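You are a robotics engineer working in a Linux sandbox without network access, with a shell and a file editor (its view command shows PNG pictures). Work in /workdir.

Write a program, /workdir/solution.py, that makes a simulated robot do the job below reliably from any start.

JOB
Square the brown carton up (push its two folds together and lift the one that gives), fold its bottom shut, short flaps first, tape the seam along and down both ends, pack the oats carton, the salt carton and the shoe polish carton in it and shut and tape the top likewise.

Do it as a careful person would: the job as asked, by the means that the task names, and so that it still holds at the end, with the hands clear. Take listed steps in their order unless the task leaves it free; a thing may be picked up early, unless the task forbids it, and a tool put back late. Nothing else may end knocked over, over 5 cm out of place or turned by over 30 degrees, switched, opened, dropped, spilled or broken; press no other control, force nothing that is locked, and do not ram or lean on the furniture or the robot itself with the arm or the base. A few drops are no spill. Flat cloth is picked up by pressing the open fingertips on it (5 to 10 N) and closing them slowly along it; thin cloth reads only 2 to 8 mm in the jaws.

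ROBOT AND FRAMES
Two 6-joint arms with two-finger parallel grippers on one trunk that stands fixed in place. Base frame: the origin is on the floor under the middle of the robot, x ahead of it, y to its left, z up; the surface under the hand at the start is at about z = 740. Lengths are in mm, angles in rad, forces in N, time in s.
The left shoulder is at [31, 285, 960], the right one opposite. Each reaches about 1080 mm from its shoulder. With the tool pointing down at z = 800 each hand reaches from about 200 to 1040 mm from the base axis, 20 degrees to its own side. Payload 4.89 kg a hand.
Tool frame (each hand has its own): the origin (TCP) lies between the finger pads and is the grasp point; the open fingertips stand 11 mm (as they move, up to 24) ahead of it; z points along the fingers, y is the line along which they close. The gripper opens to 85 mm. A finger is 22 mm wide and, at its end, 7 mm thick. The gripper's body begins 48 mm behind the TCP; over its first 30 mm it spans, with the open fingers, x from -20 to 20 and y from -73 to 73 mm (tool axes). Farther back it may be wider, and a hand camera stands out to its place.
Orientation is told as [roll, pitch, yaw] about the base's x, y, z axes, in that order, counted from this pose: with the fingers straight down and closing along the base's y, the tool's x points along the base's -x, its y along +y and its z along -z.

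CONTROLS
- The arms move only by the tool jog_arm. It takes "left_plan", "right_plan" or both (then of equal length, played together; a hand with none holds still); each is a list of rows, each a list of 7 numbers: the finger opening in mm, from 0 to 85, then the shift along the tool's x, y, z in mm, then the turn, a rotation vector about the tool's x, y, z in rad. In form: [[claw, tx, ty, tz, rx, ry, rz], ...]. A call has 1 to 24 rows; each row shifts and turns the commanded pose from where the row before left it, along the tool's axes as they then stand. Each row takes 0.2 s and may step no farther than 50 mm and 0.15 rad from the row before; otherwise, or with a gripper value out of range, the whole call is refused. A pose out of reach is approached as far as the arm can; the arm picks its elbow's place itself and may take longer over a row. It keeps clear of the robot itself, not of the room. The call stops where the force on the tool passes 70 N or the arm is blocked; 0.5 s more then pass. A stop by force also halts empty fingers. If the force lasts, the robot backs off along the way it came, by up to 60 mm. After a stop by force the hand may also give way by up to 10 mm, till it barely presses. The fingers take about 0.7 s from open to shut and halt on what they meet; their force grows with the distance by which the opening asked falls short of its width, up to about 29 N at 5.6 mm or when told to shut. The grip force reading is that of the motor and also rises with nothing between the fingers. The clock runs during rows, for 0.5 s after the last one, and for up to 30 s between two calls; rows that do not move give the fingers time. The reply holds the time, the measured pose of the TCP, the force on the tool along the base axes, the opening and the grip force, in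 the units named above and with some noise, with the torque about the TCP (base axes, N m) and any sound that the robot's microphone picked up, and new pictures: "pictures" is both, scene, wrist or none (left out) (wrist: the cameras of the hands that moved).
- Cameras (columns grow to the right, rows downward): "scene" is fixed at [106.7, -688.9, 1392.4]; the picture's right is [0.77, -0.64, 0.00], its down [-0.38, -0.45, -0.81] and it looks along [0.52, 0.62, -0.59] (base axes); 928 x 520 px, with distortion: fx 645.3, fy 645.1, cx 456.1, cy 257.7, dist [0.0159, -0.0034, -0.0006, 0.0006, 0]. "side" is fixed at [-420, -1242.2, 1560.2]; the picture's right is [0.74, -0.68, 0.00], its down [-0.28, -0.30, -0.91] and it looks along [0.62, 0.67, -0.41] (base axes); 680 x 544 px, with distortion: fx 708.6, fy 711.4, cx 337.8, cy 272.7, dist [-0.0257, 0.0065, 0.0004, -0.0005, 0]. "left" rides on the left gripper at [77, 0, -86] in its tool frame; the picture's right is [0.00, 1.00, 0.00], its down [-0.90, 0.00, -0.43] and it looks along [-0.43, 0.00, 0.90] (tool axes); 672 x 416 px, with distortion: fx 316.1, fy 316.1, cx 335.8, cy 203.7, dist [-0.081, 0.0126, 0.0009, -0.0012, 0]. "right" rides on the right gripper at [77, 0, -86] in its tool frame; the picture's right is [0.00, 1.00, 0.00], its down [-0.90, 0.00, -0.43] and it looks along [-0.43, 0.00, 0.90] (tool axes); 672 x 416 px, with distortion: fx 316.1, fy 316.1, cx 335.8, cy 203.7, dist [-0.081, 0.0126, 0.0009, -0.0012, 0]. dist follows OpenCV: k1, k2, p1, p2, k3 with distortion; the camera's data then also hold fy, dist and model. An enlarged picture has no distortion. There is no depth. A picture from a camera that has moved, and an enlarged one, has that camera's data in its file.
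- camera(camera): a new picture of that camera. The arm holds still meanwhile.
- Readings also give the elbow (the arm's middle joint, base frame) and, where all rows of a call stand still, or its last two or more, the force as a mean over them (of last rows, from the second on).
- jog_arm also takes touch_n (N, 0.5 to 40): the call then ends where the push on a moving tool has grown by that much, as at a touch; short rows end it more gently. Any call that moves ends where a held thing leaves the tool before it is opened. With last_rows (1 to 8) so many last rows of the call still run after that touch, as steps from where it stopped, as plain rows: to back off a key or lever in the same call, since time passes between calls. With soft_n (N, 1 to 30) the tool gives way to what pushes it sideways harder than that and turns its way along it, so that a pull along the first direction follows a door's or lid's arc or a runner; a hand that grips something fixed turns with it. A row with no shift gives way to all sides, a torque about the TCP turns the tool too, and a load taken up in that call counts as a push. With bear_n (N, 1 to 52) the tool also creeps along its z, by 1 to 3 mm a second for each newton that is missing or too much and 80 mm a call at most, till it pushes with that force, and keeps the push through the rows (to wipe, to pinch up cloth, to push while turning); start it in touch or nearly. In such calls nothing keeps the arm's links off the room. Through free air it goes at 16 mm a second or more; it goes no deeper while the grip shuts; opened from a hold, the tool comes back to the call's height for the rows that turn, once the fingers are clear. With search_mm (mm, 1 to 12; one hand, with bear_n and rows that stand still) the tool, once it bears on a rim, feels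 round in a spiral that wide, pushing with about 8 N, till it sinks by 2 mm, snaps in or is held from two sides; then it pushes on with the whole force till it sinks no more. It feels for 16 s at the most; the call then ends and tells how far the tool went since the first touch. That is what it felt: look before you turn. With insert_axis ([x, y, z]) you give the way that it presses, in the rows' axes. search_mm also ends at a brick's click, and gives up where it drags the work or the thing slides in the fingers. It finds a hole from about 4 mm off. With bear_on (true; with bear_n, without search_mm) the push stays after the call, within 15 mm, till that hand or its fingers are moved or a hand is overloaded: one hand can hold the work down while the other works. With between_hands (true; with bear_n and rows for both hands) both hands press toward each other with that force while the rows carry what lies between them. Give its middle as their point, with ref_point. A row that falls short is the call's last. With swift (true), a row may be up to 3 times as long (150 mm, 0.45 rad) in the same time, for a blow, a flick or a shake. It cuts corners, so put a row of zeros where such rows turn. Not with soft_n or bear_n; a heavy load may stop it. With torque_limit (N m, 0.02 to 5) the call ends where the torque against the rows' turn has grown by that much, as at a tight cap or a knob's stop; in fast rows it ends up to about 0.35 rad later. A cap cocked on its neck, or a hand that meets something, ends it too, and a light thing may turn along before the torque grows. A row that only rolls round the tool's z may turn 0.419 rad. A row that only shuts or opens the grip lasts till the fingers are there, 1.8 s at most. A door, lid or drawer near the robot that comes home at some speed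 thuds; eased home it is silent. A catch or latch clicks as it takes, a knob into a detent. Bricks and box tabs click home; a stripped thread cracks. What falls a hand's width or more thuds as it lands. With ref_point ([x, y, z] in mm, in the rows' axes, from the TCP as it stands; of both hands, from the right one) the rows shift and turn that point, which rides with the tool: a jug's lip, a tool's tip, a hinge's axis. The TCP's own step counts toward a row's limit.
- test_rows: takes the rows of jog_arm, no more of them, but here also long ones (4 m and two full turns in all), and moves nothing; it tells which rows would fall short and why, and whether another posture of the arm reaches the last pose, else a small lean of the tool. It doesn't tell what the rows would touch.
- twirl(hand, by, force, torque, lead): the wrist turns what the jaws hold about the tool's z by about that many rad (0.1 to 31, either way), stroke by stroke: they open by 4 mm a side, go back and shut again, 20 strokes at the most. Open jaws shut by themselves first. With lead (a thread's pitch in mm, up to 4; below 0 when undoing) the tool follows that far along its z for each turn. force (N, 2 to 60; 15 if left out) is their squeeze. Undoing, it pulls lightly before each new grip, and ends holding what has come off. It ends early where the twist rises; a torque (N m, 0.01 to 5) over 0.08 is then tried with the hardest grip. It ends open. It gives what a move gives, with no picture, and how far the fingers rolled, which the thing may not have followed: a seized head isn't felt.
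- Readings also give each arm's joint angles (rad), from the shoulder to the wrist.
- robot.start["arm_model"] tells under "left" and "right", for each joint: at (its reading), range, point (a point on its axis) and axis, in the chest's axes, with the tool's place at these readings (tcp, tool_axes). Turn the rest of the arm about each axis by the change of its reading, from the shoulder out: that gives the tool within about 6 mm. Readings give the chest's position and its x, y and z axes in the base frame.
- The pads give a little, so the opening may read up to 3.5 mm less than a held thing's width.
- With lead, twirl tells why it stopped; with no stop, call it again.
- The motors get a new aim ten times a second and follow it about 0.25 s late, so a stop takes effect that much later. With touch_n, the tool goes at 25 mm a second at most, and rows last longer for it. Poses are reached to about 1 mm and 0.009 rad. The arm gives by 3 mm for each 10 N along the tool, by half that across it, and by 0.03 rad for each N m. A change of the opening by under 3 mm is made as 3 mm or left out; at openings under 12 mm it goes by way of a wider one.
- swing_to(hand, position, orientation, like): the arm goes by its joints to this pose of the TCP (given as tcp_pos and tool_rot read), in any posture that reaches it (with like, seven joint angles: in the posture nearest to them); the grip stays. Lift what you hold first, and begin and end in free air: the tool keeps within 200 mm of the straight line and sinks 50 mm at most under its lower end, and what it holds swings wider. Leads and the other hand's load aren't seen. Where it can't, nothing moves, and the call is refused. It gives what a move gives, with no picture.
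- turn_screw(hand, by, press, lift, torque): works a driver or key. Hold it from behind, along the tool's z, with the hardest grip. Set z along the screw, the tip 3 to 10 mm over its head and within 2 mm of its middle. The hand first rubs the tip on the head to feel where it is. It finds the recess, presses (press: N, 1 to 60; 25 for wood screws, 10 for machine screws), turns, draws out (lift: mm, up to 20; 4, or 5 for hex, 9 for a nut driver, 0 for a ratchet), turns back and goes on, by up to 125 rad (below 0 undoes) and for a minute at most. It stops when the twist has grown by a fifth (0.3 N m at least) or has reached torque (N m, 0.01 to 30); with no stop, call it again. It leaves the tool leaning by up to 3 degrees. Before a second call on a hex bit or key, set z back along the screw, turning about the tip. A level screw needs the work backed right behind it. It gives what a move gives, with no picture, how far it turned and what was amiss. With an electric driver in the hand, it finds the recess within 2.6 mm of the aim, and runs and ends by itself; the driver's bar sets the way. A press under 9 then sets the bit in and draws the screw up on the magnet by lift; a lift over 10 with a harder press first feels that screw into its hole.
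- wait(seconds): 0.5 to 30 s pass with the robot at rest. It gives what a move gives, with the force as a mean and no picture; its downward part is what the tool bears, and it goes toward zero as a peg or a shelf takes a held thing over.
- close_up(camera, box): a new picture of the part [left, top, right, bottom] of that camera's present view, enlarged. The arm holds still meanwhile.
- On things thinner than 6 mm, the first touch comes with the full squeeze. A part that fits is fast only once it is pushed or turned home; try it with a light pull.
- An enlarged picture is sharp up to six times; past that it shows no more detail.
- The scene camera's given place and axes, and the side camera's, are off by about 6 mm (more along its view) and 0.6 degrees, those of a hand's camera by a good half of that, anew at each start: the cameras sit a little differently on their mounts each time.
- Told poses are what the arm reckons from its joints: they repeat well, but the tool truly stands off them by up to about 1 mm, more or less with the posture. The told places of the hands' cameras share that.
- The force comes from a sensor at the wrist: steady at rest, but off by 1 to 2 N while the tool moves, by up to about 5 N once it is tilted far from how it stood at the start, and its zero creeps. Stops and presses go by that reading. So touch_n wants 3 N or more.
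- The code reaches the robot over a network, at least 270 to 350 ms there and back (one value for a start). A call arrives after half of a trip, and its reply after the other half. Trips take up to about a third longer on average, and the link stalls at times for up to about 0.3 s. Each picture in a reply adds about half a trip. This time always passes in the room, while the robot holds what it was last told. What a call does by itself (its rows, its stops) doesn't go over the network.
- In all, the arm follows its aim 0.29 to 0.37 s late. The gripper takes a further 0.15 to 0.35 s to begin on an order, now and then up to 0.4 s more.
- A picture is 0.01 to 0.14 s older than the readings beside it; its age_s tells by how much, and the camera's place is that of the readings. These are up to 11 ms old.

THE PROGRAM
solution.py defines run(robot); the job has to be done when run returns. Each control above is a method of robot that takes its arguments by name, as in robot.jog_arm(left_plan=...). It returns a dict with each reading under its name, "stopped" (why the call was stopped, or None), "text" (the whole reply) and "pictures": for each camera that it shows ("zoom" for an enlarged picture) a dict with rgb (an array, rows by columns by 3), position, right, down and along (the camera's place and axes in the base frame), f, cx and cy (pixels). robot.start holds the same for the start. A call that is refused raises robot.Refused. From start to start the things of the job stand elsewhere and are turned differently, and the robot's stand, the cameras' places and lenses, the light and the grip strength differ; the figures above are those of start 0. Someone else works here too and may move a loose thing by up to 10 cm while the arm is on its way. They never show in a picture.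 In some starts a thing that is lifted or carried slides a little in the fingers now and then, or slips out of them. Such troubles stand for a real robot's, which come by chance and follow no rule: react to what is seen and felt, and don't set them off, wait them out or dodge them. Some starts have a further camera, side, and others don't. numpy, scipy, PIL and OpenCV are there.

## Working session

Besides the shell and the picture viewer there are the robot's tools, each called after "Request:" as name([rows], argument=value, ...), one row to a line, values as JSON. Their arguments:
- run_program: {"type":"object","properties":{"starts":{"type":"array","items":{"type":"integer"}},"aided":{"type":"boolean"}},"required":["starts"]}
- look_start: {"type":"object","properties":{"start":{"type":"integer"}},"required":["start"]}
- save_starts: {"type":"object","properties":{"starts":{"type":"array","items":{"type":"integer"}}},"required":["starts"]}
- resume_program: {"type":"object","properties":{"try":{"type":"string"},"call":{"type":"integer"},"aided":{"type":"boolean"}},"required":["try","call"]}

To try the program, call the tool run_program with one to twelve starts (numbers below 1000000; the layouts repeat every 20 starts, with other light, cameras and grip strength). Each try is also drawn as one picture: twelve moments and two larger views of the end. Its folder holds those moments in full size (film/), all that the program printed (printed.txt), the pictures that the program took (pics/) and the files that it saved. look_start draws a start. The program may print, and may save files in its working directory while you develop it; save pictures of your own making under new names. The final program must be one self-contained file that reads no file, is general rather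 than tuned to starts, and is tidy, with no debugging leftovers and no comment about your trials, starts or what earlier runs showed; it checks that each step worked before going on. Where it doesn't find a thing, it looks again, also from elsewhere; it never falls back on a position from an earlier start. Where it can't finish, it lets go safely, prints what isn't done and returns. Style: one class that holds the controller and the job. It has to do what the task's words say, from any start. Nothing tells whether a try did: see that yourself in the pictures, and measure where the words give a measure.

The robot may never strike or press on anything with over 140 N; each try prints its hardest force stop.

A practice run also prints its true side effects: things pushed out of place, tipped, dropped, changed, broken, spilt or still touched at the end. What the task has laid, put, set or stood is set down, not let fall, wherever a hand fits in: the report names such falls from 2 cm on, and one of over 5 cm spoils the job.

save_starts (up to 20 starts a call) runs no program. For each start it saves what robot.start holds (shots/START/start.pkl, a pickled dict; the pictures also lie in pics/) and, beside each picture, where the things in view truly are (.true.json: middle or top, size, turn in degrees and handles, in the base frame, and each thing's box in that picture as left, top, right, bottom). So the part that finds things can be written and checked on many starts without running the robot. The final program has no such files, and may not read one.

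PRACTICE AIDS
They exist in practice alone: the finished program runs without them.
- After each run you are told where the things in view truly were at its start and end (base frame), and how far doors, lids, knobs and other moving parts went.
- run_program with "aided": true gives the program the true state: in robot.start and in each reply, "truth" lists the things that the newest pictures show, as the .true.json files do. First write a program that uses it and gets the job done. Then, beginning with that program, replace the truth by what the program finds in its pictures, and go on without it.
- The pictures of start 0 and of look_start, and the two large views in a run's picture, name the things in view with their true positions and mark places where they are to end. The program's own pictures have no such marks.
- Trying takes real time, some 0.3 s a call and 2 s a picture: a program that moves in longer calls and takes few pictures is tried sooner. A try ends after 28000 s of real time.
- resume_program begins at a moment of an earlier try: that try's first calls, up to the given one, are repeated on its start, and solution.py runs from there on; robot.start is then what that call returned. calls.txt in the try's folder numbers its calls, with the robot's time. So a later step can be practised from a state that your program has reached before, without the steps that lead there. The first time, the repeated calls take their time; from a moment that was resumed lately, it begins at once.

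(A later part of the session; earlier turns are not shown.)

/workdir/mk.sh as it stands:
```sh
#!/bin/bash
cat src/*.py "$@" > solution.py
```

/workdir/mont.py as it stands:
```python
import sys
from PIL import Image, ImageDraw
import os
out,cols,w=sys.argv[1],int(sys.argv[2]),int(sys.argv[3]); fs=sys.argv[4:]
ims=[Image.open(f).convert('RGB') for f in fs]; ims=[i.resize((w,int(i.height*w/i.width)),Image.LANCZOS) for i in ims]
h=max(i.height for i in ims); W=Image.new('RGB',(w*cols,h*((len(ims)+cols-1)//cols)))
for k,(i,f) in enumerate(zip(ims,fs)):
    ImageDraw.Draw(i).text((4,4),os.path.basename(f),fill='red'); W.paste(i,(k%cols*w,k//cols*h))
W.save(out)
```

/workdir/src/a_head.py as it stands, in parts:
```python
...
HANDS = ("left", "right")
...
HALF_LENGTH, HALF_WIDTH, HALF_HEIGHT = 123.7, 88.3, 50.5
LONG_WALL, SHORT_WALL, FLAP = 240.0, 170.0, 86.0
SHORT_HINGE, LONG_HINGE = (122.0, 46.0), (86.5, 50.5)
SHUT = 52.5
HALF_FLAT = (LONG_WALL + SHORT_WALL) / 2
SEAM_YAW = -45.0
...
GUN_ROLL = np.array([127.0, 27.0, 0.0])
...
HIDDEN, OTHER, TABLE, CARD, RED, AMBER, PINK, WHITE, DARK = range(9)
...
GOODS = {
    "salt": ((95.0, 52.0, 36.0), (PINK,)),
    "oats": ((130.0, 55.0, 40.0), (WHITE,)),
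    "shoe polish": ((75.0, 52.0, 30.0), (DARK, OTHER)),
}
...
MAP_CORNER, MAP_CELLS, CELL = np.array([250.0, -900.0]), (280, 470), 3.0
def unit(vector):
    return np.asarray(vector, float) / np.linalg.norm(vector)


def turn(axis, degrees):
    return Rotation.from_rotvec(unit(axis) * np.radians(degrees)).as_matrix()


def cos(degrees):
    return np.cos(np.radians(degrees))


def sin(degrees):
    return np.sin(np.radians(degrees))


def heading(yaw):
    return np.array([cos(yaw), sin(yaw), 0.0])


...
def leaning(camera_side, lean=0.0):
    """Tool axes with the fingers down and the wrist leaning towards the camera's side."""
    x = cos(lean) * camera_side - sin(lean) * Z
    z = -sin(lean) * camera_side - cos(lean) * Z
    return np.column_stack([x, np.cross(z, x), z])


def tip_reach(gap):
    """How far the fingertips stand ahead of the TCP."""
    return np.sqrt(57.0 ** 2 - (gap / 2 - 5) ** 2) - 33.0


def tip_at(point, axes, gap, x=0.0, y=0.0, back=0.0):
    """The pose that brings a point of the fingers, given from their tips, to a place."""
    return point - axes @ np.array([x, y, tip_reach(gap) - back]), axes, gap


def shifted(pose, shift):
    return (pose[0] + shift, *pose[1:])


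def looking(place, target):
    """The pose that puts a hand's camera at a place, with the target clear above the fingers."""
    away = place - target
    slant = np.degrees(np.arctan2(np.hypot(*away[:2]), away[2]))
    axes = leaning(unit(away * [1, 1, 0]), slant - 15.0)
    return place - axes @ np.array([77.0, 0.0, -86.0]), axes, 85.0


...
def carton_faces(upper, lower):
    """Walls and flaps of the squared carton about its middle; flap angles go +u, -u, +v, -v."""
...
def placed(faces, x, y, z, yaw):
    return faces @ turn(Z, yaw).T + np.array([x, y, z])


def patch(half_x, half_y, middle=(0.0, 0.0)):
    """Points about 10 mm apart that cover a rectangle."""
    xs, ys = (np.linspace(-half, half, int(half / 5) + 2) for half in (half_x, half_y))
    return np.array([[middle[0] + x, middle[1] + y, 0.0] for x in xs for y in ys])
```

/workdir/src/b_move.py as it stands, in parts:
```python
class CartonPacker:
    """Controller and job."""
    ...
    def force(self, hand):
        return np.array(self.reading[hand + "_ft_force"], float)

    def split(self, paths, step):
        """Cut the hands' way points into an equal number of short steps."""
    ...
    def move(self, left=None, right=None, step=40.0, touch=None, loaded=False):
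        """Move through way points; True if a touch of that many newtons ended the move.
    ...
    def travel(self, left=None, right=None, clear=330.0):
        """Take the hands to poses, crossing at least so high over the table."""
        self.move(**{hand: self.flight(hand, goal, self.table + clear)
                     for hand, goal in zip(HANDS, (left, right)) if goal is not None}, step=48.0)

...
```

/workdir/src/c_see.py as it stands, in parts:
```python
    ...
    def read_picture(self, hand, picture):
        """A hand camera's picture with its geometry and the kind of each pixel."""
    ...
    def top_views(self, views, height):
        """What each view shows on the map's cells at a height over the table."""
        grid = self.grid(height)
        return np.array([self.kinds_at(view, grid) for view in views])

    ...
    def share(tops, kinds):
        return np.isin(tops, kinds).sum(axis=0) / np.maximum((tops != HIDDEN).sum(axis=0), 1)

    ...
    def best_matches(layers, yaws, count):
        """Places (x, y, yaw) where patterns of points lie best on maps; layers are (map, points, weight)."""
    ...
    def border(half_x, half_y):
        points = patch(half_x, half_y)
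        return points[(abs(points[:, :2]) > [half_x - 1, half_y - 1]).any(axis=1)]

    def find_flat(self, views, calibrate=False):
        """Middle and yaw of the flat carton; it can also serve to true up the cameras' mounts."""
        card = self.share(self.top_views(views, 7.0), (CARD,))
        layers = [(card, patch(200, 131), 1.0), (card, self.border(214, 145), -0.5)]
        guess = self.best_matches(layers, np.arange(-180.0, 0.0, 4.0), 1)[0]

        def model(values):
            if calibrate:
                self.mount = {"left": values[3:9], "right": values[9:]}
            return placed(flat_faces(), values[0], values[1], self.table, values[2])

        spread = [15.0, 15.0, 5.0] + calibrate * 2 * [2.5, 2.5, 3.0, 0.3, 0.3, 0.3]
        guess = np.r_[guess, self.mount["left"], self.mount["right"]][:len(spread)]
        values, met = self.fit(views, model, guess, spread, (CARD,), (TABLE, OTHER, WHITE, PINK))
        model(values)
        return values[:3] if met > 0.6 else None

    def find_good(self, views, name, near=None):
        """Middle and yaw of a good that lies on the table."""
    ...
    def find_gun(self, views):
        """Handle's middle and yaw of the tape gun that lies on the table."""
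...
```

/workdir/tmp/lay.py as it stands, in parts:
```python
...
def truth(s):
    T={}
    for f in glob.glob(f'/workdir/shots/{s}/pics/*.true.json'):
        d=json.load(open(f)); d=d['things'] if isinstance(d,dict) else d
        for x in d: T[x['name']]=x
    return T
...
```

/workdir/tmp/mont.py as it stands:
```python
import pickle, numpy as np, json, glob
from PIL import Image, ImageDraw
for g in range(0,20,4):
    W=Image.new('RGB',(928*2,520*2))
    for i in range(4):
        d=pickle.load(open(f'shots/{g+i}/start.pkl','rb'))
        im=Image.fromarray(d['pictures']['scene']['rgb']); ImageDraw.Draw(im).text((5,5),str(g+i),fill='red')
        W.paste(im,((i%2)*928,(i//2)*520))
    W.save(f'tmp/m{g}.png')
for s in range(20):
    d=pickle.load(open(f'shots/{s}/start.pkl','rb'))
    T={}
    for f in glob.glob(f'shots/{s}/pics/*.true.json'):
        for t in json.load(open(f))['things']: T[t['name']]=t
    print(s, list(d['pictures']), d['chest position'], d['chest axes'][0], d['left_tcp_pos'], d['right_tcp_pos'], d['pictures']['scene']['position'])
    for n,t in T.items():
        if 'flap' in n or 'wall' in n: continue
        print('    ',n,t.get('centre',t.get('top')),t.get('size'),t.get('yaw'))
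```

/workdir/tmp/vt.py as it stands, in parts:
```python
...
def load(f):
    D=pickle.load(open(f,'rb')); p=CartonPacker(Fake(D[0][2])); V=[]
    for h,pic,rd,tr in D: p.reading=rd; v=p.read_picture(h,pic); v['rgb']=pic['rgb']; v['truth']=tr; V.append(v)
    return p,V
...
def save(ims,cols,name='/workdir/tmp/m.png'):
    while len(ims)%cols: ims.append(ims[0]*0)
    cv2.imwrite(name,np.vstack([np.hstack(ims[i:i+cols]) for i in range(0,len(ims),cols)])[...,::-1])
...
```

```bash
cd /workdir
cat >> src/c_see.py <<'E'
    def find_carton(self, views, guess, flaps, flap_spread):
        """The squared carton near a guess of it, with its shear and its upper flaps' angles."""
        def model(values):
            x, y, yaw, shear = values[:4]
            faces = carton_faces(values[4:], 90.0 if guess["stance"] == "upright" else 0.0)
            faces = faces @ np.array([[1, 0, 0], [cos(shear), sin(shear), 0], [0, 0, 1]])
            if guess["stance"] == "lying":
                return placed(faces @ turn(X, 90).T, x, y, self.table + HALF_WIDTH * sin(shear), yaw)
            return placed(faces, x, y, guess["middle"][2], yaw)

        spread = [20.0, 20.0, 6.0, 10.0 if guess["stance"] == "lying" else 2.0, *flap_spread]
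        best, best_met = None, 0.0
        for offset in [np.zeros(3)] + [70.0 * heading(yaw) for yaw in range(0, 360, 60)]:
            start = [*(guess["middle"] + offset)[:2], guess["yaw"], guess["shear"], *flaps]
            values, met = self.fit(views, model, start, spread, (CARD, AMBER),
                                   (TABLE, OTHER, WHITE, PINK, DARK), (30, 18, 10, 6, 3))
            if met > best_met:
                best, best_met = values, met
            if met > 0.75:
                break
        if best_met < 0.55:
            return None
        middle = np.r_[best[:2], guess["middle"][2]]
        return dict(guess, middle=middle, yaw=best[2], shear=best[3], flaps=best[4:])

    def look(self, **poses):
        self.travel(**poses)
        return [self.view(hand) for hand in poses]

    def search(self, what, find, target, hands=HANDS, out=330.0, over=400.0):
        """Look at a place from one side after another until the thing is found."""
        views = []
        for bearing, farther in ((135.0, 1.0), (90.0, 1.0), (170.0, 1.25)):
            places = {"left": heading(bearing), "right": heading(-bearing)}
            views = views[-2:] + self.look(**{
                hand: looking(target + out * places[hand] + farther * over * Z, target) for hand in hands})
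            found = find(views)
            if found is not None:
                return found
        raise RuntimeError(f"the {what} was not found")

    def see_carton(self, flaps=(0.0,) * 4, flap_spread=(6.0,) * 4, hands=HANDS):
        self.carton = self.search("carton", lambda views: self.find_carton(views, self.carton, flaps, flap_spread),
                                  self.carton["middle"] + 10.0 * Z, hands)

    def survey(self):
        """Find the carton, the goods, the gun and the free part of the table."""
        def over(x, y, to_y):
            return looking(np.array([x, y, self.table + 540.0]), np.array([x, to_y, self.table]))

        views = self.look(left=over(620.0, 60.0, -130.0), right=over(620.0, -400.0, -250.0))
        x, y, _ = self.guess_flat(views)
        views += self.look(left=over(620.0, y + 520.0, y + 360.0), right=over(620.0, y - 560.0, y - 400.0))
        for bearing in (135.0, 165.0, 100.0):
            middle = np.array([x, y, self.table])
            views += self.look(**{hand: looking(middle + 330.0 * heading(side * bearing) + 460.0 * Z, middle)
                                  for hand, side in zip(HANDS, (1, -1))})
            self.flat = self.find_flat(views, calibrate=True)
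            self.goods = {name: self.find_good(views, name) for name in GOODS}
            self.gun = self.find_gun(views)
            if all(found is not None for found in (self.flat, self.gun, *self.goods.values())):
                return self.map_table(views)
        raise RuntimeError("the carton, the tape gun or one of the goods was not found")

    def cells(self, points):
        cells = np.rint((points[..., :2] - MAP_CORNER) / CELL).astype(int)
        return tuple(np.moveaxis(np.clip(cells, 0, np.array(MAP_CELLS) - 1), -1, 0))

    def footprint(self, points, place, margin):
        mask = np.zeros(MAP_CELLS, np.uint8)
        mask[self.cells(placed(points, place[0], place[1], 0.0, place[2]))] = 1
        return cv2.distanceTransform(1 - mask, cv2.DIST_L2, 5) * CELL <= margin

    def map_table(self, views):
        """Note the table's near edge, and for each cell the distance to any thing and to a tall one."""
        free = self.share(self.top_views(views, 0.0), (TABLE,)) > 0.3
        free |= self.footprint(patch(207, 137), self.flat, 9.0)
        free = cv2.morphologyEx(np.uint8(free), cv2.MORPH_OPEN, np.ones((3, 3), np.uint8)) > 0
        column = self.cells(self.flat)[1]
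        first = int(np.median(np.argmax(free[:, max(column - 110, 0):column + 110], axis=0)))
        self.near_edge = MAP_CORNER[0] + CELL * first
        free[:first + 4] = True
        gun = np.concatenate([patch(65, 12), patch(55, 55, GUN_ROLL), patch(30, 22, (215, -22))])
        things = [(gun, self.gun)] + [(patch(*np.array(GOODS[name][0][:2]) / 2 - 4), place)
                                      for name, place in self.goods.items()]
        low = np.any([self.footprint(points, place, 7.0) for points, place in things], axis=0)
        beside = np.any([self.footprint(points, place, 40.0) for points, place in things], axis=0)
        tall = cv2.morphologyEx(np.uint8(~free & ~beside), cv2.MORPH_OPEN, np.ones((7, 7), np.uint8)) > 0
        self.room, self.headroom = (cv2.distanceTransform(np.uint8(~taken), cv2.DIST_L2, 5) * CELL
                                    for taken in (low | tall, tall))

    def crowding(self, room, points, place, wanted):
        """By how much points about a place (x, y, yaw) lack the wanted room, summed over them."""
        spots = placed(points, place[0], place[1], 0.0, place[2])
        return np.maximum(wanted - room[self.cells(spots)], 0.0).sum()

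E
python - <<'E'
s=open('/workdir/src/c_see.py').read()
s=s.replace('''    def find_flat(self, views, calibrate=False):
        """Middle and yaw of the flat carton; it can also serve to true up the cameras' mounts."""
        card = self.share(self.top_views(views, 7.0), (CARD,))
        layers = [(card, patch(200, 131), 1.0), (card, self.border(214, 145), -0.5)]
        guess = self.best_matches(layers, np.arange(-180.0, 0.0, 4.0), 1)[0]

''','''    def guess_flat(self, views):
        card = self.share(self.top_views(views, 7.0), (CARD,))
        layers = [(card, patch(200, 131), 1.0), (card, self.border(214, 145), -0.5)]
        return self.best_matches(layers, np.arange(-180.0, 0.0, 4.0), 1)[0]

    def find_flat(self, views, calibrate=False):
        """Middle and yaw of the flat carton; it can also serve to true up the cameras' mounts."""
''').replace('guess = np.r_[guess, self.mount["left"]','guess = np.r_[self.guess_flat(views), self.mount["left"]')
open('/workdir/src/c_see.py','w').write(s)
E
cat > src/d_square.py <<'E'
    # ------------------------------------------------------------------ squaring

    def see_flat(self):
        self.flat = self.search("flat carton", self.find_flat, np.r_[self.flat[:2], self.table])

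    def squaring_place(self):
        """The nearest place for the flat carton that leaves room for the fingers at both folds."""
        fingers = np.concatenate([patch(19, 48, (side * (HALF_FLAT + 23), 0)) for side in (1, -1)])
        outline = self.border(HALF_FLAT, 137)
        walls = self.border(HALF_FLAT + 30, 55)

        def cost(change):
            place = self.flat + change
            overhang = self.near_edge + 15 - placed(walls, place[0], place[1], 0.0, place[2])[:, 0].min()
            rubbing = max(self.crowding(self.room, outline, self.flat + part * change, 6.0) for part in (0.3, 0.6, 1))
            return (self.crowding(self.room, fingers, place, 9.0) + rubbing + 3.0 * max(overhang, 0.0)
                    + self.crowding(self.headroom, outline, place, 15.0)
                    + 0.1 * np.hypot(*change[:2]) + 0.3 * abs(change[2]) + 8.0 * change.any())

        shifts = np.arange(-120.0, 121.0, 10.0)
        spins = np.array([0.0, 0.5, 1.0]) * (-90.0 - self.flat[2])
        return self.flat + min((np.array([x, y, spin]) for x in shifts for y in shifts for spin in spins), key=cost)

    def slide_flat(self, goal):
        """Press on the flat carton with both hands and slide it to a place."""
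        def pressing(place, height):
            u = heading(place[2])
            return {hand: tip_at(np.r_[place[:2], self.table + height] + side * 150.0 * u, leaning(side * u), 60.0)
                    for hand, side in zip(HANDS, (-1, 1))}

        self.travel(**pressing(self.flat, 25.0))
        sunk = {hand: self.feel_down(hand, 25.0) for hand in HANDS}
        path = [pressing(place, 25.0) for place in np.linspace(self.flat, goal, 6)]
        self.move(**{hand: [shifted(poses[hand], -(sunk[hand] + 1.5) * Z) for poses in path] for hand in HANDS},
                  step=12.0, loaded=True)
        self.flat = goal

    def feel_down(self, hand, depth):
        """Lower a hand until it touches, and tell how far it sank."""
        start = self.aim[hand]
        if not self.move(**{hand: shifted(start, -depth * Z)}, step=1.5, touch=4.0):
            raise RuntimeError("nothing was felt under the fingers")
        return start[0][2] - self.aim[hand][0][2]

    def lift_fold(self):
        """Push the two folds together, lift the right one and bend the tube past square."""
        u = heading(self.flat[2])
        middle = np.r_[self.flat[:2], self.table]
        sides = dict(zip(HANDS, (-u, u)))
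        self.travel(**{hand: tip_at(middle + (HALF_FLAT + 9) * out + 70.0 * Z, leaning(out), 60.0, x=-11)
                       for hand, out in sides.items()})
        if self.move(**{hand: shifted(self.aim[hand], -60.0 * Z) for hand in HANDS}, step=5.0, touch=6.0):
            return False
        sunk = {hand: self.feel_down(hand, 18.0) for hand in HANDS}
        if abs(sunk["left"] - sunk["right"]) > 4.0:
            return False
        self.table += 10.0 - np.mean(list(sunk.values()))
        self.move(**{hand: shifted(self.aim[hand], 2.0 * Z) for hand in HANDS})
        if not self.move(**{hand: shifted(self.aim[hand], -16.0 * out) for hand, out in sides.items()},
                         step=1.5, touch=5.0):
            return False
        folds = {hand: self.aim[hand][0] + self.aim[hand][1] @ [-11.0, 0.0, tip_reach(60.0)] for hand in HANDS}
        hinge = folds["right"] - SHORT_WALL * u + 1.5 * Z

        def stop(angle):
            lean = np.interp(angle, [55, 95], [0, 35])
            slide = np.interp(angle, [20, 70], [0, 110]) + min(8.0, 48.0 / angle)
            return tip_at(folds["left"] + slide * u + 22.0 * sin(lean) * Z, leaning(-u, lean), 60.0, x=-11)

        def lifter(angle):
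            fold = hinge + SHORT_WALL * (cos(angle) * u + sin(angle) * Z)
            push = np.clip(48.0 / angle, 2.0, 8.0) * unit(fold - hinge + LONG_WALL * u)
            slide = np.interp(angle, [20, 70], [0, 110])
            lean = np.interp(angle, [0, 50, 95, 135], [0, 12, 44, 56])
            return tip_at(fold - push + slide * u, leaning(u, -lean), 60.0, x=-11,
                          back=np.interp(angle, [50, 95], [9, 14]))

        self.move(left=shifted(self.aim["left"], 8.0 * u), right=shifted(self.aim["right"], -8.0 * u),
                  step=2.0, loaded=True)
        angles = [3, 4, 5, 6, 8, 10, 13, 16, *range(20, 101, 4)]
        self.move(left=[stop(angle) for angle in angles], right=[lifter(angle) for angle in angles], loaded=True)
        away = shifted(stop(100), -20.0 * u + 15.0 * Z)
        self.move(left=[away, shifted(away, -150.0 * u + 220.0 * Z)], loaded=True)
        self.move(right=[lifter(angle) for angle in (*range(104, 133, 4), *range(128, 55, -4))], loaded=True)
        self.move(right=shifted(self.aim["right"], 15.0 * u + 60.0 * Z))
        middle = hinge + (110.0 - LONG_WALL / 2 + 20.0) * u
        self.carton = {"stance": "lying", "middle": np.r_[middle[:2], self.table + HALF_WIDTH],
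                       "yaw": self.flat[2], "shear": 76.0}
        return True

    def square(self):
        for _ in range(4):
            goal = self.squaring_place()
            if np.any(goal != self.flat):
                self.slide_flat(goal)
                self.see_flat()
            if self.lift_fold():
                self.see_carton()
                if self.carton["shear"] > 60.0:
                    return
            self.survey()
        raise RuntimeError("the carton did not open")

    # ------------------------------------------------------------------ turning the carton

    def work_place(self):
        """Where the carton is shut: in easy reach, wholly on the table and clear of other things."""
        turning = np.concatenate([patch(124, 140), patch(190, 60)])
        standing = patch(165, 90)
        wrist = patch(15, 20, (290, -15))

        def cost(place):
            return (self.crowding(self.room, turning, (*place, -90.0), 10.0)
                    + self.crowding(self.room, standing, (*place, SEAM_YAW), 15.0)
                    + self.crowding(self.headroom, wrist, (*place, SEAM_YAW), 8.0)
                    + 2.0 * max(self.near_edge + 160.0 - place[0], 0.0)
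                    + 0.3 * abs(place[0] - 610.0) + 0.1 * abs(place[1] + 180.0))

        return np.array(min(((x, y) for x in np.arange(480.0, 741.0, 10.0) for y in np.arange(-360.0, 1.0, 10.0)),
                            key=cost))

    def flanking(self, stations, **options):
        """Move both open hands along the end walls; stations are (middle, yaw, roll, distance out)."""
        paths = {hand: [tip_at(middle + side * out * heading(yaw),
                               turn(heading(yaw), roll) @ leaning(side * heading(yaw), 30.0), 85.0, x=-11)
                        for middle, yaw, roll, out in stations] for hand, side in zip(HANDS, (-1, 1))}
        if options.pop("fly", False):
            return self.travel(**{hand: path[0] for hand, path in paths.items()})
        return self.move(**paths, **options)

    def handle(self, moves):
        """Take the carton between both hands once for each move: a new yaw, and a stance or None."""
        place = self.work_place()
        heights = {"lying": HALF_WIDTH, "bottom up": HALF_HEIGHT + FLAP, "upright": SHUT}
        self.flanking([(self.carton["middle"] + 70.0 * Z, self.carton["yaw"], 0.0, 160.0)], fly=True)
        for yaw, stance in moves:
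            middle, was = self.carton["middle"], self.carton["yaw"]
            roll, tumble = (55.0, 90.0) if stance else (0.0, 0.0)
            stance = stance or self.carton["stance"]
            self.flanking([(middle + 30.0 * Z, was, roll, 155.0), (middle, was, roll, 145.0)])
            free = self.force("right") - self.force("left")
            self.flanking([(middle, was, roll, 119.0)], step=3.0, loaded=True)
            if (self.force("right") - self.force("left") - free) @ heading(was) < 10.0:
                raise RuntimeError("the carton is not between the hands")
            before, after = heights[self.carton["stance"]], heights[stance]
            lifted = np.r_[place, middle[2] + 10.0]
            path = [(middle + 10.0 * Z + part * (lifted - middle - 10.0 * Z), was + part * (yaw - was), roll, 119.0)
                    for part in np.linspace(0, 1, 9)]
            path += [(np.r_[place, self.table + 10.0 + before * cos(angle) + after * sin(angle)],
                      yaw, roll - angle, 119.0) for angle in np.arange(6.0, tumble + 1, 6.0)]
            self.flanking(path, step=20.0, loaded=True)
            middle = np.r_[place, self.table + after]
            self.flanking([(middle, yaw, roll - tumble, 119.0), (middle, yaw, roll - tumble, 135.0)],
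                          step=3.0, loaded=True)
            self.flanking([(middle, yaw, roll - tumble, 145.0), (middle + 30.0 * Z, yaw, roll - tumble, 155.0)])
            self.carton = {"stance": stance, "middle": middle, "yaw": yaw, "shear": 90.0}
        self.see_carton()

    def stand_bottom_up(self):
        self.handle([(-90.0, "bottom up"), (SEAM_YAW, None)])

    def stand_upright(self):
        self.handle([(-90.0, None), (-90.0, "lying"), (-90.0, "upright"), (SEAM_YAW, None)])

E
cat > src/e_flaps.py <<'E'
    # ------------------------------------------------------------------ flaps

    def carton_axes(self):
        u = heading(self.carton["yaw"])
        return self.carton["middle"], u, np.cross(Z, u)

    def on_flap(self, out, hinge, angle, radius, aside=0.0):
        """A point on the outer face of the upper flap on one side, and the face's normal."""
        normal = sin(angle) * Z + cos(angle) * out
        along = cos(angle) * Z - sin(angle) * out
        return (self.carton["middle"] + hinge[0] * out + hinge[1] * Z + radius * along + 2.0 * normal + aside, normal)

    def pushing_flap(self, out, hinge, angle, radius, lean, aside=0.0):
        """Shut fingers with the edge of their tips that leads against a flap's face."""
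        point, normal = self.on_flap(out, hinge, angle, radius, aside)
        axes = leaning(out, lean)
        return tip_at(point + 11.0 * abs(axes[:, 0] @ normal) * normal, axes, 0.0)

    def crease_short_flaps(self):
        """Bend both short flaps over at once, so that their pushes cancel."""
        _, u, _ = self.carton_axes()
        sides = dict(zip(HANDS, (-u, u)))

        def bending(angle, out):
            point, _ = self.on_flap(out, SHORT_HINGE, angle, 62.0 if angle <= 90 else 40.0)
            return tip_at(point, leaning(out), 0.0, x=-11 if angle <= 90 else 11)

        self.travel(**{hand: shifted(bending(0, out), 28.0 * out) for hand, out in sides.items()})
        angles = [*range(0, 91, 6), 96, 101]
        self.move(**{hand: [bending(angle, out) for angle in angles] for hand, out in sides.items()},
                  step=8.0, loaded=True)
        self.move(**{hand: [bending(angle, out) for angle in (90, 75, 60, 45, 35)] for hand, out in sides.items()},
                  step=12.0)
        self.see_carton((55.0, 55.0, 0.0, 0.0), (15.0, 15.0, 6.0, 6.0))

    def fold_long_flap(self, hand, out, start, aside=0.0):
        """Press a long flap down by its edge, which does not slide the light carton, and hold it."""
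        def edge(angle):
            return tip_at(self.on_flap(out, LONG_HINGE, angle, FLAP, aside)[0], leaning(out, 25.0), 0.0)

        self.travel(**{hand: shifted(edge(start), 14.0 * Z)}, clear=self.carton["middle"][2] - self.table + 200.0)
        path = [edge(angle) for angle in np.arange(start, 66.0, 5.0)]
        path += [self.pushing_flap(out, LONG_HINGE, angle, 75.0, 25.0, aside) for angle in (70, 80, 90)]
        if self.move(**{hand: path}, step=6.0, touch=18.0, loaded=True):
            raise RuntimeError("a long flap is jammed")

    def release_long_flap(self, hand, out, aside=0.0):
        path = [self.pushing_flap(out, LONG_HINGE, angle, 75.0, 25.0, aside) for angle in (70, 50, 35)]
        self.move(**{hand: path + [shifted(path[-1], 100.0 * Z + 150.0 * out)]}, step=25.0)

    def fold_flaps(self):
        """Fold the short flaps in and the long ones over them; these then keep the short ones down."""
        self.crease_short_flaps()
        _, u, v = self.carton_axes()
        far_long, near_long = self.carton["flaps"][2:]

        def holder(angle, radius):
            point, _ = self.on_flap(-u, SHORT_HINGE, angle, radius, 45.0 * v)
            return tip_at(point + 42.5 * u, leaning(v), 85.0)

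        self.travel(left=shifted(holder(45, 62.0), 25.0 * Z),
                    right=shifted(self.pushing_flap(u, SHORT_HINGE, 45, 45.0, 40.0), 25.0 * Z))
        self.move(left=holder(55, 62.0), right=self.pushing_flap(u, SHORT_HINGE, 55, 45.0, 40.0), step=10.0)
        jammed = self.move(right=[self.pushing_flap(u, SHORT_HINGE, angle, 42.0, 40.0) for angle in (70, 80, 93)],
                           step=8.0, touch=18.0, loaded=True)
        if jammed or self.move(left=[holder(68, 66.0), holder(80, 75.0), holder(92, 79.5)],
                               step=8.0, touch=18.0, loaded=True):
            raise RuntimeError("a short flap is jammed")
        self.move(right=shifted(self.aim["right"], 40.0 * u + 80.0 * Z))
        self.fold_long_flap("right", -v, near_long, 50.0 * u)
        self.move(left=shifted(self.aim["left"], 130.0 * Z + 60.0 * v))
        self.release_long_flap("right", -v, 50.0 * u)
        self.fold_long_flap("left", v, far_long)
        self.release_long_flap("left", v)
        self.see_carton((80.0, 80.0, 46.0, 46.0), (8.0, 8.0, 12.0, 12.0))
        if min(self.carton["flaps"][2:]) < 30.0:
            raise RuntimeError("a long flap stands open")

E
cat > dev.py <<'E'

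import pickle
np.set_printoptions(precision=1,suppress=True,linewidth=220)
def tsum(r):
    t=r.get('truth') or []
    if isinstance(t,dict): t=t['things']
    T={x['name']:x for x in t}; o=''
    P=lambda n:np.array(T['brown carton'+n]['centre'],float)
    for a,b in((' left wall',' right wall'),('',' back wall')):
        if 'brown carton'+a in T and 'brown carton'+b in T: o+='c%s '%((P(a)+P(b))/2); break
    if 'brown carton' in T: o+='y%s t%s '%(T['brown carton']['yaw'],T['brown carton']['tilt'])
    for n in sorted(T):
        if n.startswith('brown carton ') and 'now' in T[n] and abs(T[n]['now'])>1.5: o+=''.join(x[0] for x in n.split()[2:4])+'=%.0f '%T[n]['now']
    return o,T
class Spy:
    """robot wrapper: counts calls, logs moves to a file"""
    def __init__(s,r): s.r=r; s.start=r.start; s.n=0; s.f=open('moves.txt','w'); s.truth={}
    def __getattr__(s,k):
        def f(**a):
            o=getattr(s.r,k)(**a); s.n+=1; s.last=o
            import inspect; st=[x.function for x in inspect.stack()[1:6] if x.function not in('move','flanking','run','<listcomp>','<dictcomp>','work')]
            t='%d %s %s'%(s.n,k[:3],'<'.join(st[:2]))
            if k=='jog_arm':
                for h in HANDS:
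                    if h+'_plan' in a: t+=' | %s%s F%s g%.0f'%(h[0],np.array(o[h+'_tcp_pos']).round().astype(int),np.array(o[h+'_ft_force']),o[h+'_finger_gap'])
                if o['stopped']: t+=' STOP '+o['stopped'][:40]
                t+=''.join(' %s=%s'%(x,o[x]) for x in o if 'sound' in x or 'hear' in x)
            else: x,T=tsum(o); s.truth.update(T); t+=' '+x
            s.f.write(t+'\n'); s.f.flush(); return o
        return f
class Dev(CartonPacker):
    def view(s,h):
        r=s.robot.camera(camera=h); s.shots.append((h,r['pictures'][h],{k:v for k,v in s.reading.items() if k not in('pictures','truth')},r.get('truth'),s.robot.n))
        return s.read_picture(h,r['pictures'][h])
    def fit(s,*a):
        r=CartonPacker.fit(s,*a); s.met=r[1]; return r
    def see_carton(s,*a,**k):
        CartonPacker.see_carton(s,*a,**k); c=s.carton
        print('  see',s.robot.n,c['stance'],c['middle'],'y%.1f sh%.0f'%(c['yaw'],c['shear']),c['flaps'],'met %.2f'%s.met,'|',tsum({'truth':list(s.robot.truth.values())})[0])
KEEP=lambda p:{k:v for k,v in p.__dict__.items() if k not in('robot','reading','shots')}
def run(robot):
    p=Dev(Spy(robot)); p.shots=[]
    if RESUME:
        p.__dict__.update(pickle.load(open(RESUME,'rb'))); p.robot.n=p.n
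    try:
        for i,name in enumerate(STEPS):
            name(p) if callable(name) else getattr(p,name)()
            p.n=p.robot.n; print(getattr(name,'__name__',name),'done at call',p.n); pickle.dump(KEEP(p),open('state%d.pkl'%p.n,'wb'))
    except RuntimeError as e:
        import traceback; print('FAILED',p.robot.n,e,[x.name for x in traceback.extract_tb(e.__traceback__)][1:])
    finally: pickle.dump(p.shots,open('shots.pkl','wb'))
E
cat > t.py <<'E'
RESUME=None
STEPS=['survey','square','stand_bottom_up','fold_flaps']
E
./mk.sh dev.py t.py; cat > tmp/vt5.py <<'E'
from vt import *
ims=[]
for s in (1,3,4,6):
    p,V=load(f'/workdir/runs/026_start{s}/survey.pkl'); p.flat=p.find_flat(V,True); p.goods={n:p.find_good(V,n) for n in GOODS}; p.gun=p.find_gun(V); p.map_table(V); t0=time.time()
    g=p.squaring_place(); w=p.work_place(); print(s,p.near_edge,p.flat,g-p.flat,w,time.time()-t0)
    im=np.dstack([np.clip(p.room*2,0,255),np.clip(p.room*2,0,255),np.clip(p.headroom*2,0,255)]).astype(np.uint8)
    for pts,pl,c in((p.border(205,137),p.flat,(255,0,0)),(p.border(205,137),g,(0,160,0)),(p.border(124,88),(*w,-45),(255,0,255))):
        for r,k in zip(*p.cells(placed(pts,pl[0],pl[1],0,pl[2]))): cv2.circle(im,(int(k),int(r)),1,c,-1)
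    im[int((p.near_edge-250)/3)]=(0,0,255); ims.append(im[::-1,::-1].copy())
save(ims,2)
E
cd tmp; python vt5.py
```

```text
1 490.0 [ 664.4 -267.4  -81.1] [-20.  -30.   -4.5] [ 650. -240.] 0.8256404399871826
3 394.0 [ 575.3 -236.7  -57.5] [10. 50.  0.] [ 610. -180.] 0.8008425235748291
4 442.0 [ 694.  -201.   -92.1] [-50.   30.    2.1] [ 610. -180.] 0.8272440433502197
6 442.0 [ 644.4 -314.9  -89.9] [0. 0. 0.] [ 610. -200.] 0.80914306640625
```

View /workdir/tmp/m.png

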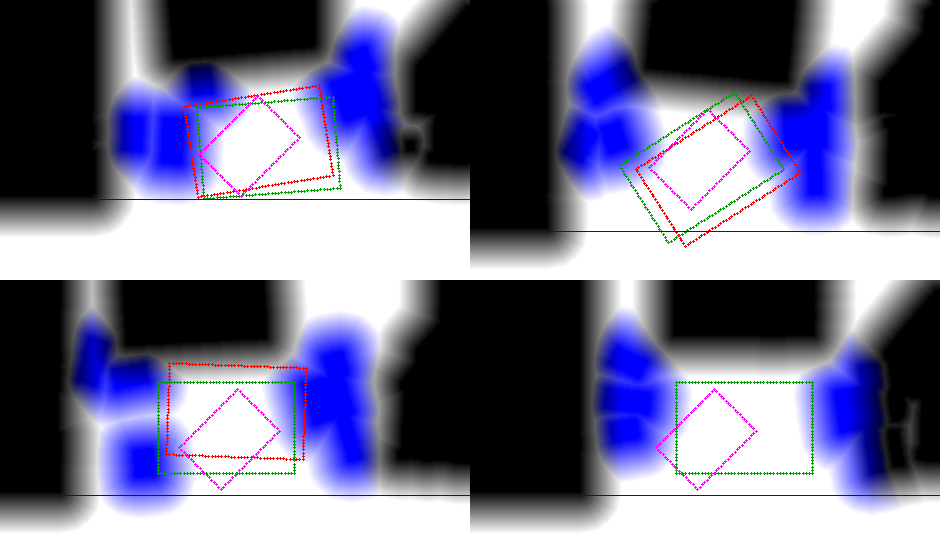

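Request:
run_program(starts=[1], aided=true)

```text
start 1: the program ran to its end; ended at 92 s after 36 calls; force stops 0; side effects: none; picture: runs/027_start1/film.png
truly, at the start (base frame, mm): brown carton middle [650.0, -183.0, 742.0], turned -81.0 degrees; oats carton middle [666.0, -9.0, 760.0], turned 177.0 degrees; brown carton inside top [606.0, -190.0, 828.0], turned -81.0 degrees; salt carton middle [691.0, 111.0, 758.0], turned -3.0 degrees; shoe polish carton middle [841.0, -98.0, 755.0], turned -175.0 degrees; brown carton right bottom flap middle [593.0, -399.0, 745.0], turned to -0.0 degrees (shut 90.0, open 0.0); brown carton back bottom flap middle [584.0, -365.0, 752.0], turned to 0.0 degrees (shut 90.0, open 0.0); brown carton right wall middle [682.0, -385.0, 745.0], turned to 2.0 degrees (shut 90.0, open 0.0); brown carton back wall middle [677.0, -351.0, 752.0], turned to 178.0 degrees (shut 90.0, open 0.0); eight tile middle [690.0, 360.0, 777.0], turned -90.0 degrees; seven tile middle [760.0, 360.0, 777.0], turned -90.0 degrees; red tape gun middle [772.0, -584.0, 769.0], turned 22.0 degrees; brown carton right top flap middle [771.0, -371.0, 745.0], turned to -0.0 degrees (shut 90.0, open 0.0); three tile middle [690.0, 410.0, 777.0], turned -90.0 degrees; brown carton back top flap middle [769.0, -336.0, 752.0], turned to 0.0 degrees (shut 90.0, open 0.0); six tile middle [760.0, 410.0, 777.0], turned -90.0 degrees
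truly, at the end (base frame, mm): brown carton middle [648.0, -318.0, 742.0], turned -85.0 degrees; oats carton middle [666.0, -9.0, 760.0], turned 177.0 degrees; brown carton inside top [604.0, -322.0, 828.0], turned -85.0 degrees; salt carton middle [691.0, 111.0, 758.0], turned -3.0 degrees; shoe polish carton middle [841.0, -98.0, 755.0], turned -175.0 degrees; brown carton left wall middle [641.0, -239.0, 818.0], turned to 60.1 degrees (shut 90.0, open 0.0); brown carton left bottom flap middle [552.0, -247.0, 818.0], turned to 0.0 degrees (shut 90.0, open 0.0); brown carton left top flap middle [731.0, -232.0, 818.0], turned to 0.0 degrees (shut 90.0, open 0.0); brown carton back wall middle [655.0, -403.0, 893.0], turned to 119.9 degrees (shut 90.0, open 0.0); brown carton back bottom flap middle [562.0, -411.0, 893.0], turned to 0.0 degrees (shut 90.0, open 0.0); brown carton back top flap middle [749.0, -394.0, 893.0], turned to 0.0 degrees (shut 90.0, open 0.0)
truly, parts that move: brown carton right bottom flap turns from 90 (shut) to 0 (open) degrees: -0 at the start, -0 to -0 on the way, 0 at the end; brown carton back bottom flap turns from 90 (shut) to 0 (open) degrees: 0 at the start, 0 to 0 on the way, 0 at the end; brown carton right wall turns from 90 (shut) to 0 (open) degrees: 2 at the start, 2 to 105.4 on the way, 60.1 at the end; brown carton back wall turns from 90 (shut) to 0 (open) degrees: 178 at the start, 74.6 to 178 on the way, 119.9 at the end; brown carton right top flap turns from 90 (shut) to 0 (open) degrees: -0 at the start, -0 to -0 on the way, -0 at the end; brown carton back top flap turns from 90 (shut) to 0 (open) degrees: 0 at the start, 0 to 0 on the way, 0 at the end; brown carton left bottom flap turns from 90 (shut) to 0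 (open) degrees: 0 at the start, 0 to 0 on the way, 0 at the end; brown carton front bottom flap turns from 90 (shut) to 0 (open) degrees: 0 at the start, 0 to 0.1 on the way, 0.1 at the end
survey done at call 9
  see 32 lying [ 651.3 -361.3  829.5] y-84.9 sh60 [-0.4  1.4  2.   0.5] met 0.91 | c[ 651.5 -360.5  817.5] y-85.0 t0 bw=120 lw=60 rw=60 
FAILED 36 a pose is out of reach ['square', 'survey', 'look', 'travel', 'move']
```

```bash
cd /workdir; cat > last.sh <<'E'
#!/bin/bash
d=$(ls -d runs/* | tail -1); echo $d; cat $d/printed.txt | cut -c1-230; [ -n "$1" ] && tail -n +$1 $d/moves.txt | head -${2:-100} | cut -c1-200
E
chmod +x last.sh; ./last.sh 10
```

```text
runs/027_start1
survey done at call 9
  see 32 lying [ 651.3 -361.3  829.5] y-84.9 sh60 [-0.4  1.4  2.   0.5] met 0.91 | c[ 651.5 -360.5  817.5] y-85.0 t0 bw=120 lw=60 rw=60 
FAILED 36 a pose is out of reach ['square', 'survey', 'look', 'travel', 'move']
10 jog travel<slide_flat | l[ 642 -120  783] F[ 0.1 -0.2  0.5] g60 | r[ 689 -415  784] F[-0.5 -0.2  0.1] g60
11 jog feel_down<slide_flat | l[ 642 -120  769] F[0.  0.  1.5] g60 STOP stopped in row 12 (left hand): the force
12 jog feel_down<slide_flat | r[ 688 -415  772] F[-0.4 -0.1  0.6] g60 STOP stopped in row 11 (right hand): the forc
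13 jog slide_flat<square | l[ 634 -148  769] F[0.6 1.1 3.8] g60 | r[ 657 -447  772] F[0.7 2.  4.9] g60
14 jog travel<look | l[ 485 -138 1094] F[0.2 0.1 1.3] g85 | r[ 486 -456 1093] F[ 0.7  1.1 -0.6] g85
15 cam view<look c[ 646.5 -294.5  747. ] y-85.0 t0 bw=178 lw=2 rw=2 
16 cam view<look c[ 646.5 -294.5  747. ] y-85.0 t0 bw=178 lw=2 rw=2 
17 jog travel<lift_fold | l[628 -72 828] F[ 0.3 -0.7  0.1] g60 | r[ 667 -520  828] F[-0.6 -0.8  0.1] g60
18 jog lift_fold<square | l[628 -72 768] F[ 0.1 -0.1  0.2] g60 | r[ 667 -520  768] F[0.  0.  0.1] g60
19 jog feel_down<lift_fold | l[628 -72 759] F[ 0.1 -0.4  1.2] g60 STOP stopped in row 9 (left hand): the force 
20 jog feel_down<lift_fold | r[ 666 -520  759] F[-0.2 -0.4  1.1] g60 STOP stopped in row 9 (right hand): the force
21 jog lift_fold<square | l[628 -72 762] F[ 0.4 -0.2 -0.3] g60 | r[ 667 -520  761] F[-0.2  0.2 -0.2] g60
22 jog lift_fold<square | l[630 -81 762] F[-0.3  1.4  0.3] g60 | r[ 666 -511  761] F[-0.4 -1.7 -0.4] g60 STOP stopped in row 9 (right hand): the force
23 jog lift_fold<square | l[630 -82 761] F[-1.7 22.4  2.4] g60 | r[ 666 -511  762] F[  1.8 -22.2  -0.6] g60
24 jog lift_fold<square | l[ 638 -185  764] F[ 0.7  1.3 -1.2] g60 | r[ 663 -474  923] F[ 0.3 -3.5  2.9] g60
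25 jog lift_fold<square | l[ 638 -182  764] F[-0.2  1.6 -0.3] g60 | r[ 657 -414  921] F[ 0.9 -3.4  1.7] g60
26 jog lift_fold<square | l[623 -13 999] F[0.3 0.1 0.4] g60
27 jog lift_fold<square | r[ 665 -504  912] F[ 1.  -1.3 -0.3] g60
28 jog lift_fold<square | r[ 666 -510  896] F[ 0.4 -1.8  1.4] g60
29 jog lift_fold<square | r[ 666 -525  955] F[-0.1 -0.9 -0.9] g60
30 jog travel<look | l[ 491 -182 1193] F[0.3 0.5 0.8] g85 | r[ 493 -499 1193] F[0.4 0.7 0. ] g85
31 cam view<look c[ 651.5 -360.5  817.5] y-85.0 t0 bw=120 lw=60 rw=60 
32 cam view<look c[ 651.5 -360.5  817.5] y-85.0 t0 bw=120 lw=60 rw=60 
33 jog travel<look | l[ 620  -23 1201] F[ 0.   0.1 -0.3] g85 | r[ 620 -322 1196] F[-0.3 -0.6  0.1] g85
34 cam view<look c[ 651.5 -360.5  817.5] y-85.0 t0 bw=120 lw=60 rw=60 
35 cam view<look c[ 651.5 -360.5  817.5] y-85.0 t0 bw=120 lw=60 rw=60 
36 jog travel<look | l[ 620  -92 1198] F[ 0.2  0.5 -0.2] g85 | r[ 618 -952 1195] F[-0.1  0.1  0.3] g85
```

```bash
cd /workdir; ls runs/027_start1/film; cat runs/027_start1/calls.txt | sed -n 22,30p; python mont.py tmp/m.png 3 640 $(ls runs/027_start1/film/* | sed -n 7,12p)
```

```text
00_0s.png
01_10s.png
02_25s.png
03_37s.png
04_43s.png
05_49s.png
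06_56s.png
07_63s.png
08_73s.png
09_86s.png
10_91s.png
11_92s.png
22 55.6 s jog_arm
23 57.5 s jog_arm
24 63.2 s jog_arm
25 65.3 s jog_arm
26 67.8 s jog_arm
27 73.5 s jog_arm
28 75.0 s jog_arm
29 76.3 s jog_arm
30 80.4 s jog_arm
```

View /workdir/tmp/m.png

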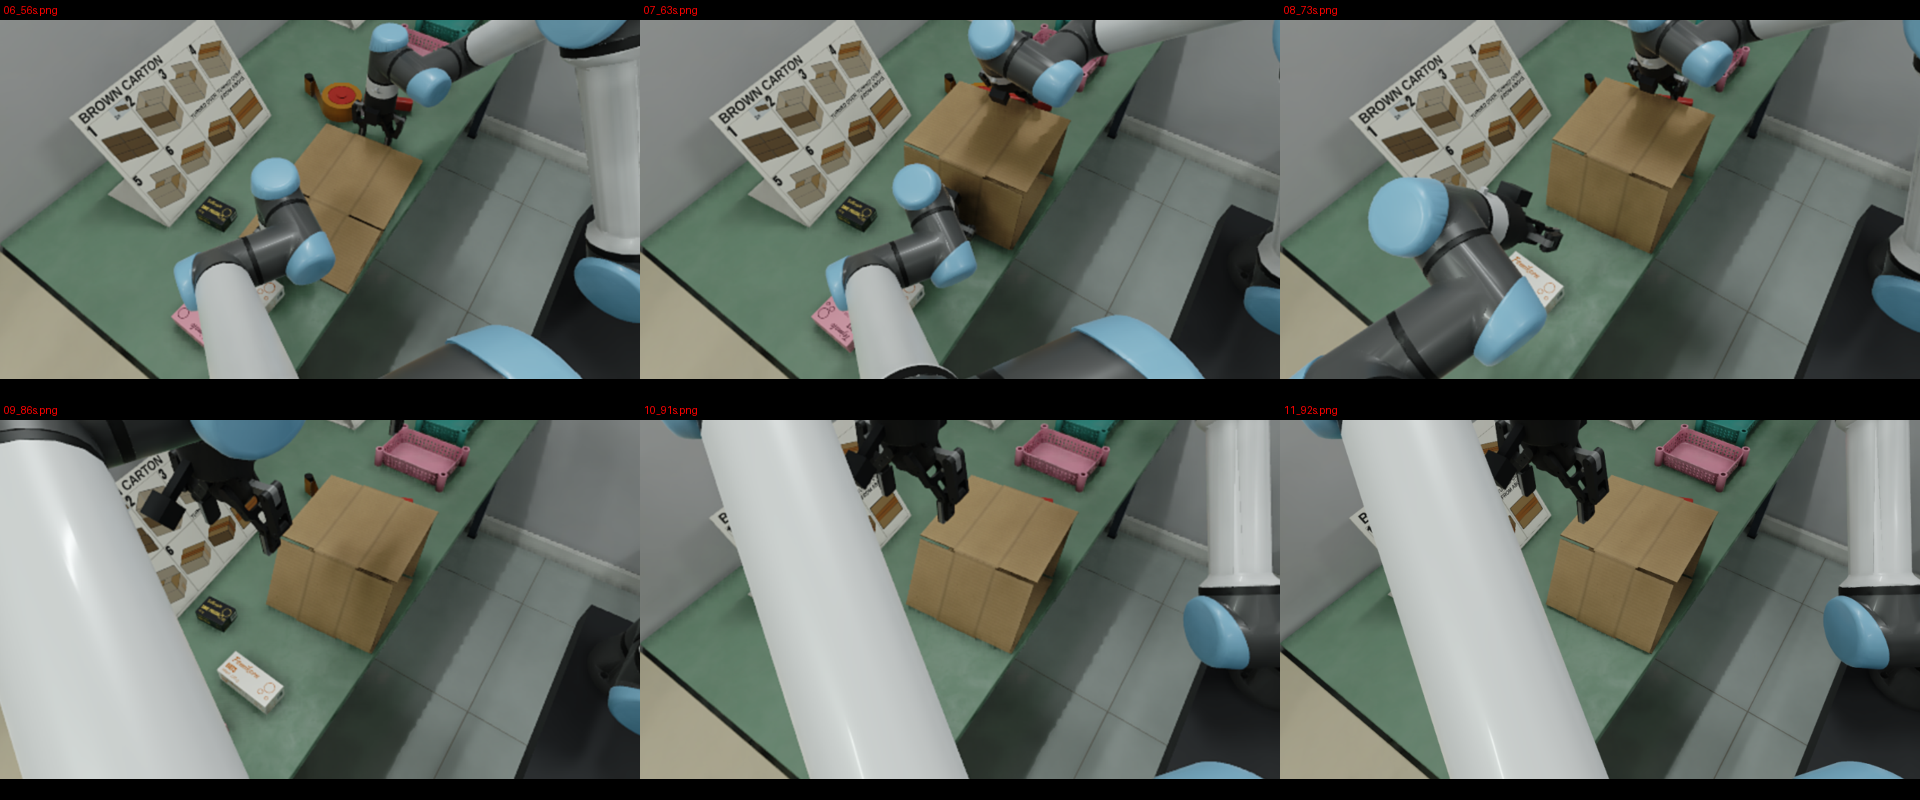

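```bash
cd /workdir; python - <<'E'
s=open('src/d_square.py').read()
s=s.replace("""        self.move(right=[lifter(angle) for angle in (*range(104, 133, 4), *range(128, 55, -4))], loaded=True)
""","""        self.move(right=[lifter(angle) for angle in range(104, 129, 4)], loaded=True)
        self.robot.wait(seconds=3.0)
        self.move(right=[lifter(angle) for angle in range(124, 55, -4)], loaded=True)
""")
open('src/d_square.py','w').write(s)
s=open('dev.py').read()
s=s.replace("                if o['stopped']: t+=' STOP '+o['stopped'][:40]\n","                if o['stopped']: t+=' STOP '+o['stopped'].split(':',1)[-1][:24]\n                if TRUTH: t+=' '+tsum(o)[0]\n").replace("import pickle\n","import pickle\nTRUTH=False\n")
open('dev.py','w').write(s)
E
cat > t.py <<'E'
RESUME='/workdir/runs/027_start1/state9.pkl'; TRUTH=True
STEPS=['square','stand_bottom_up','fold_flaps']
E
./mk.sh dev.py t.py
```

```text
(no output)
```

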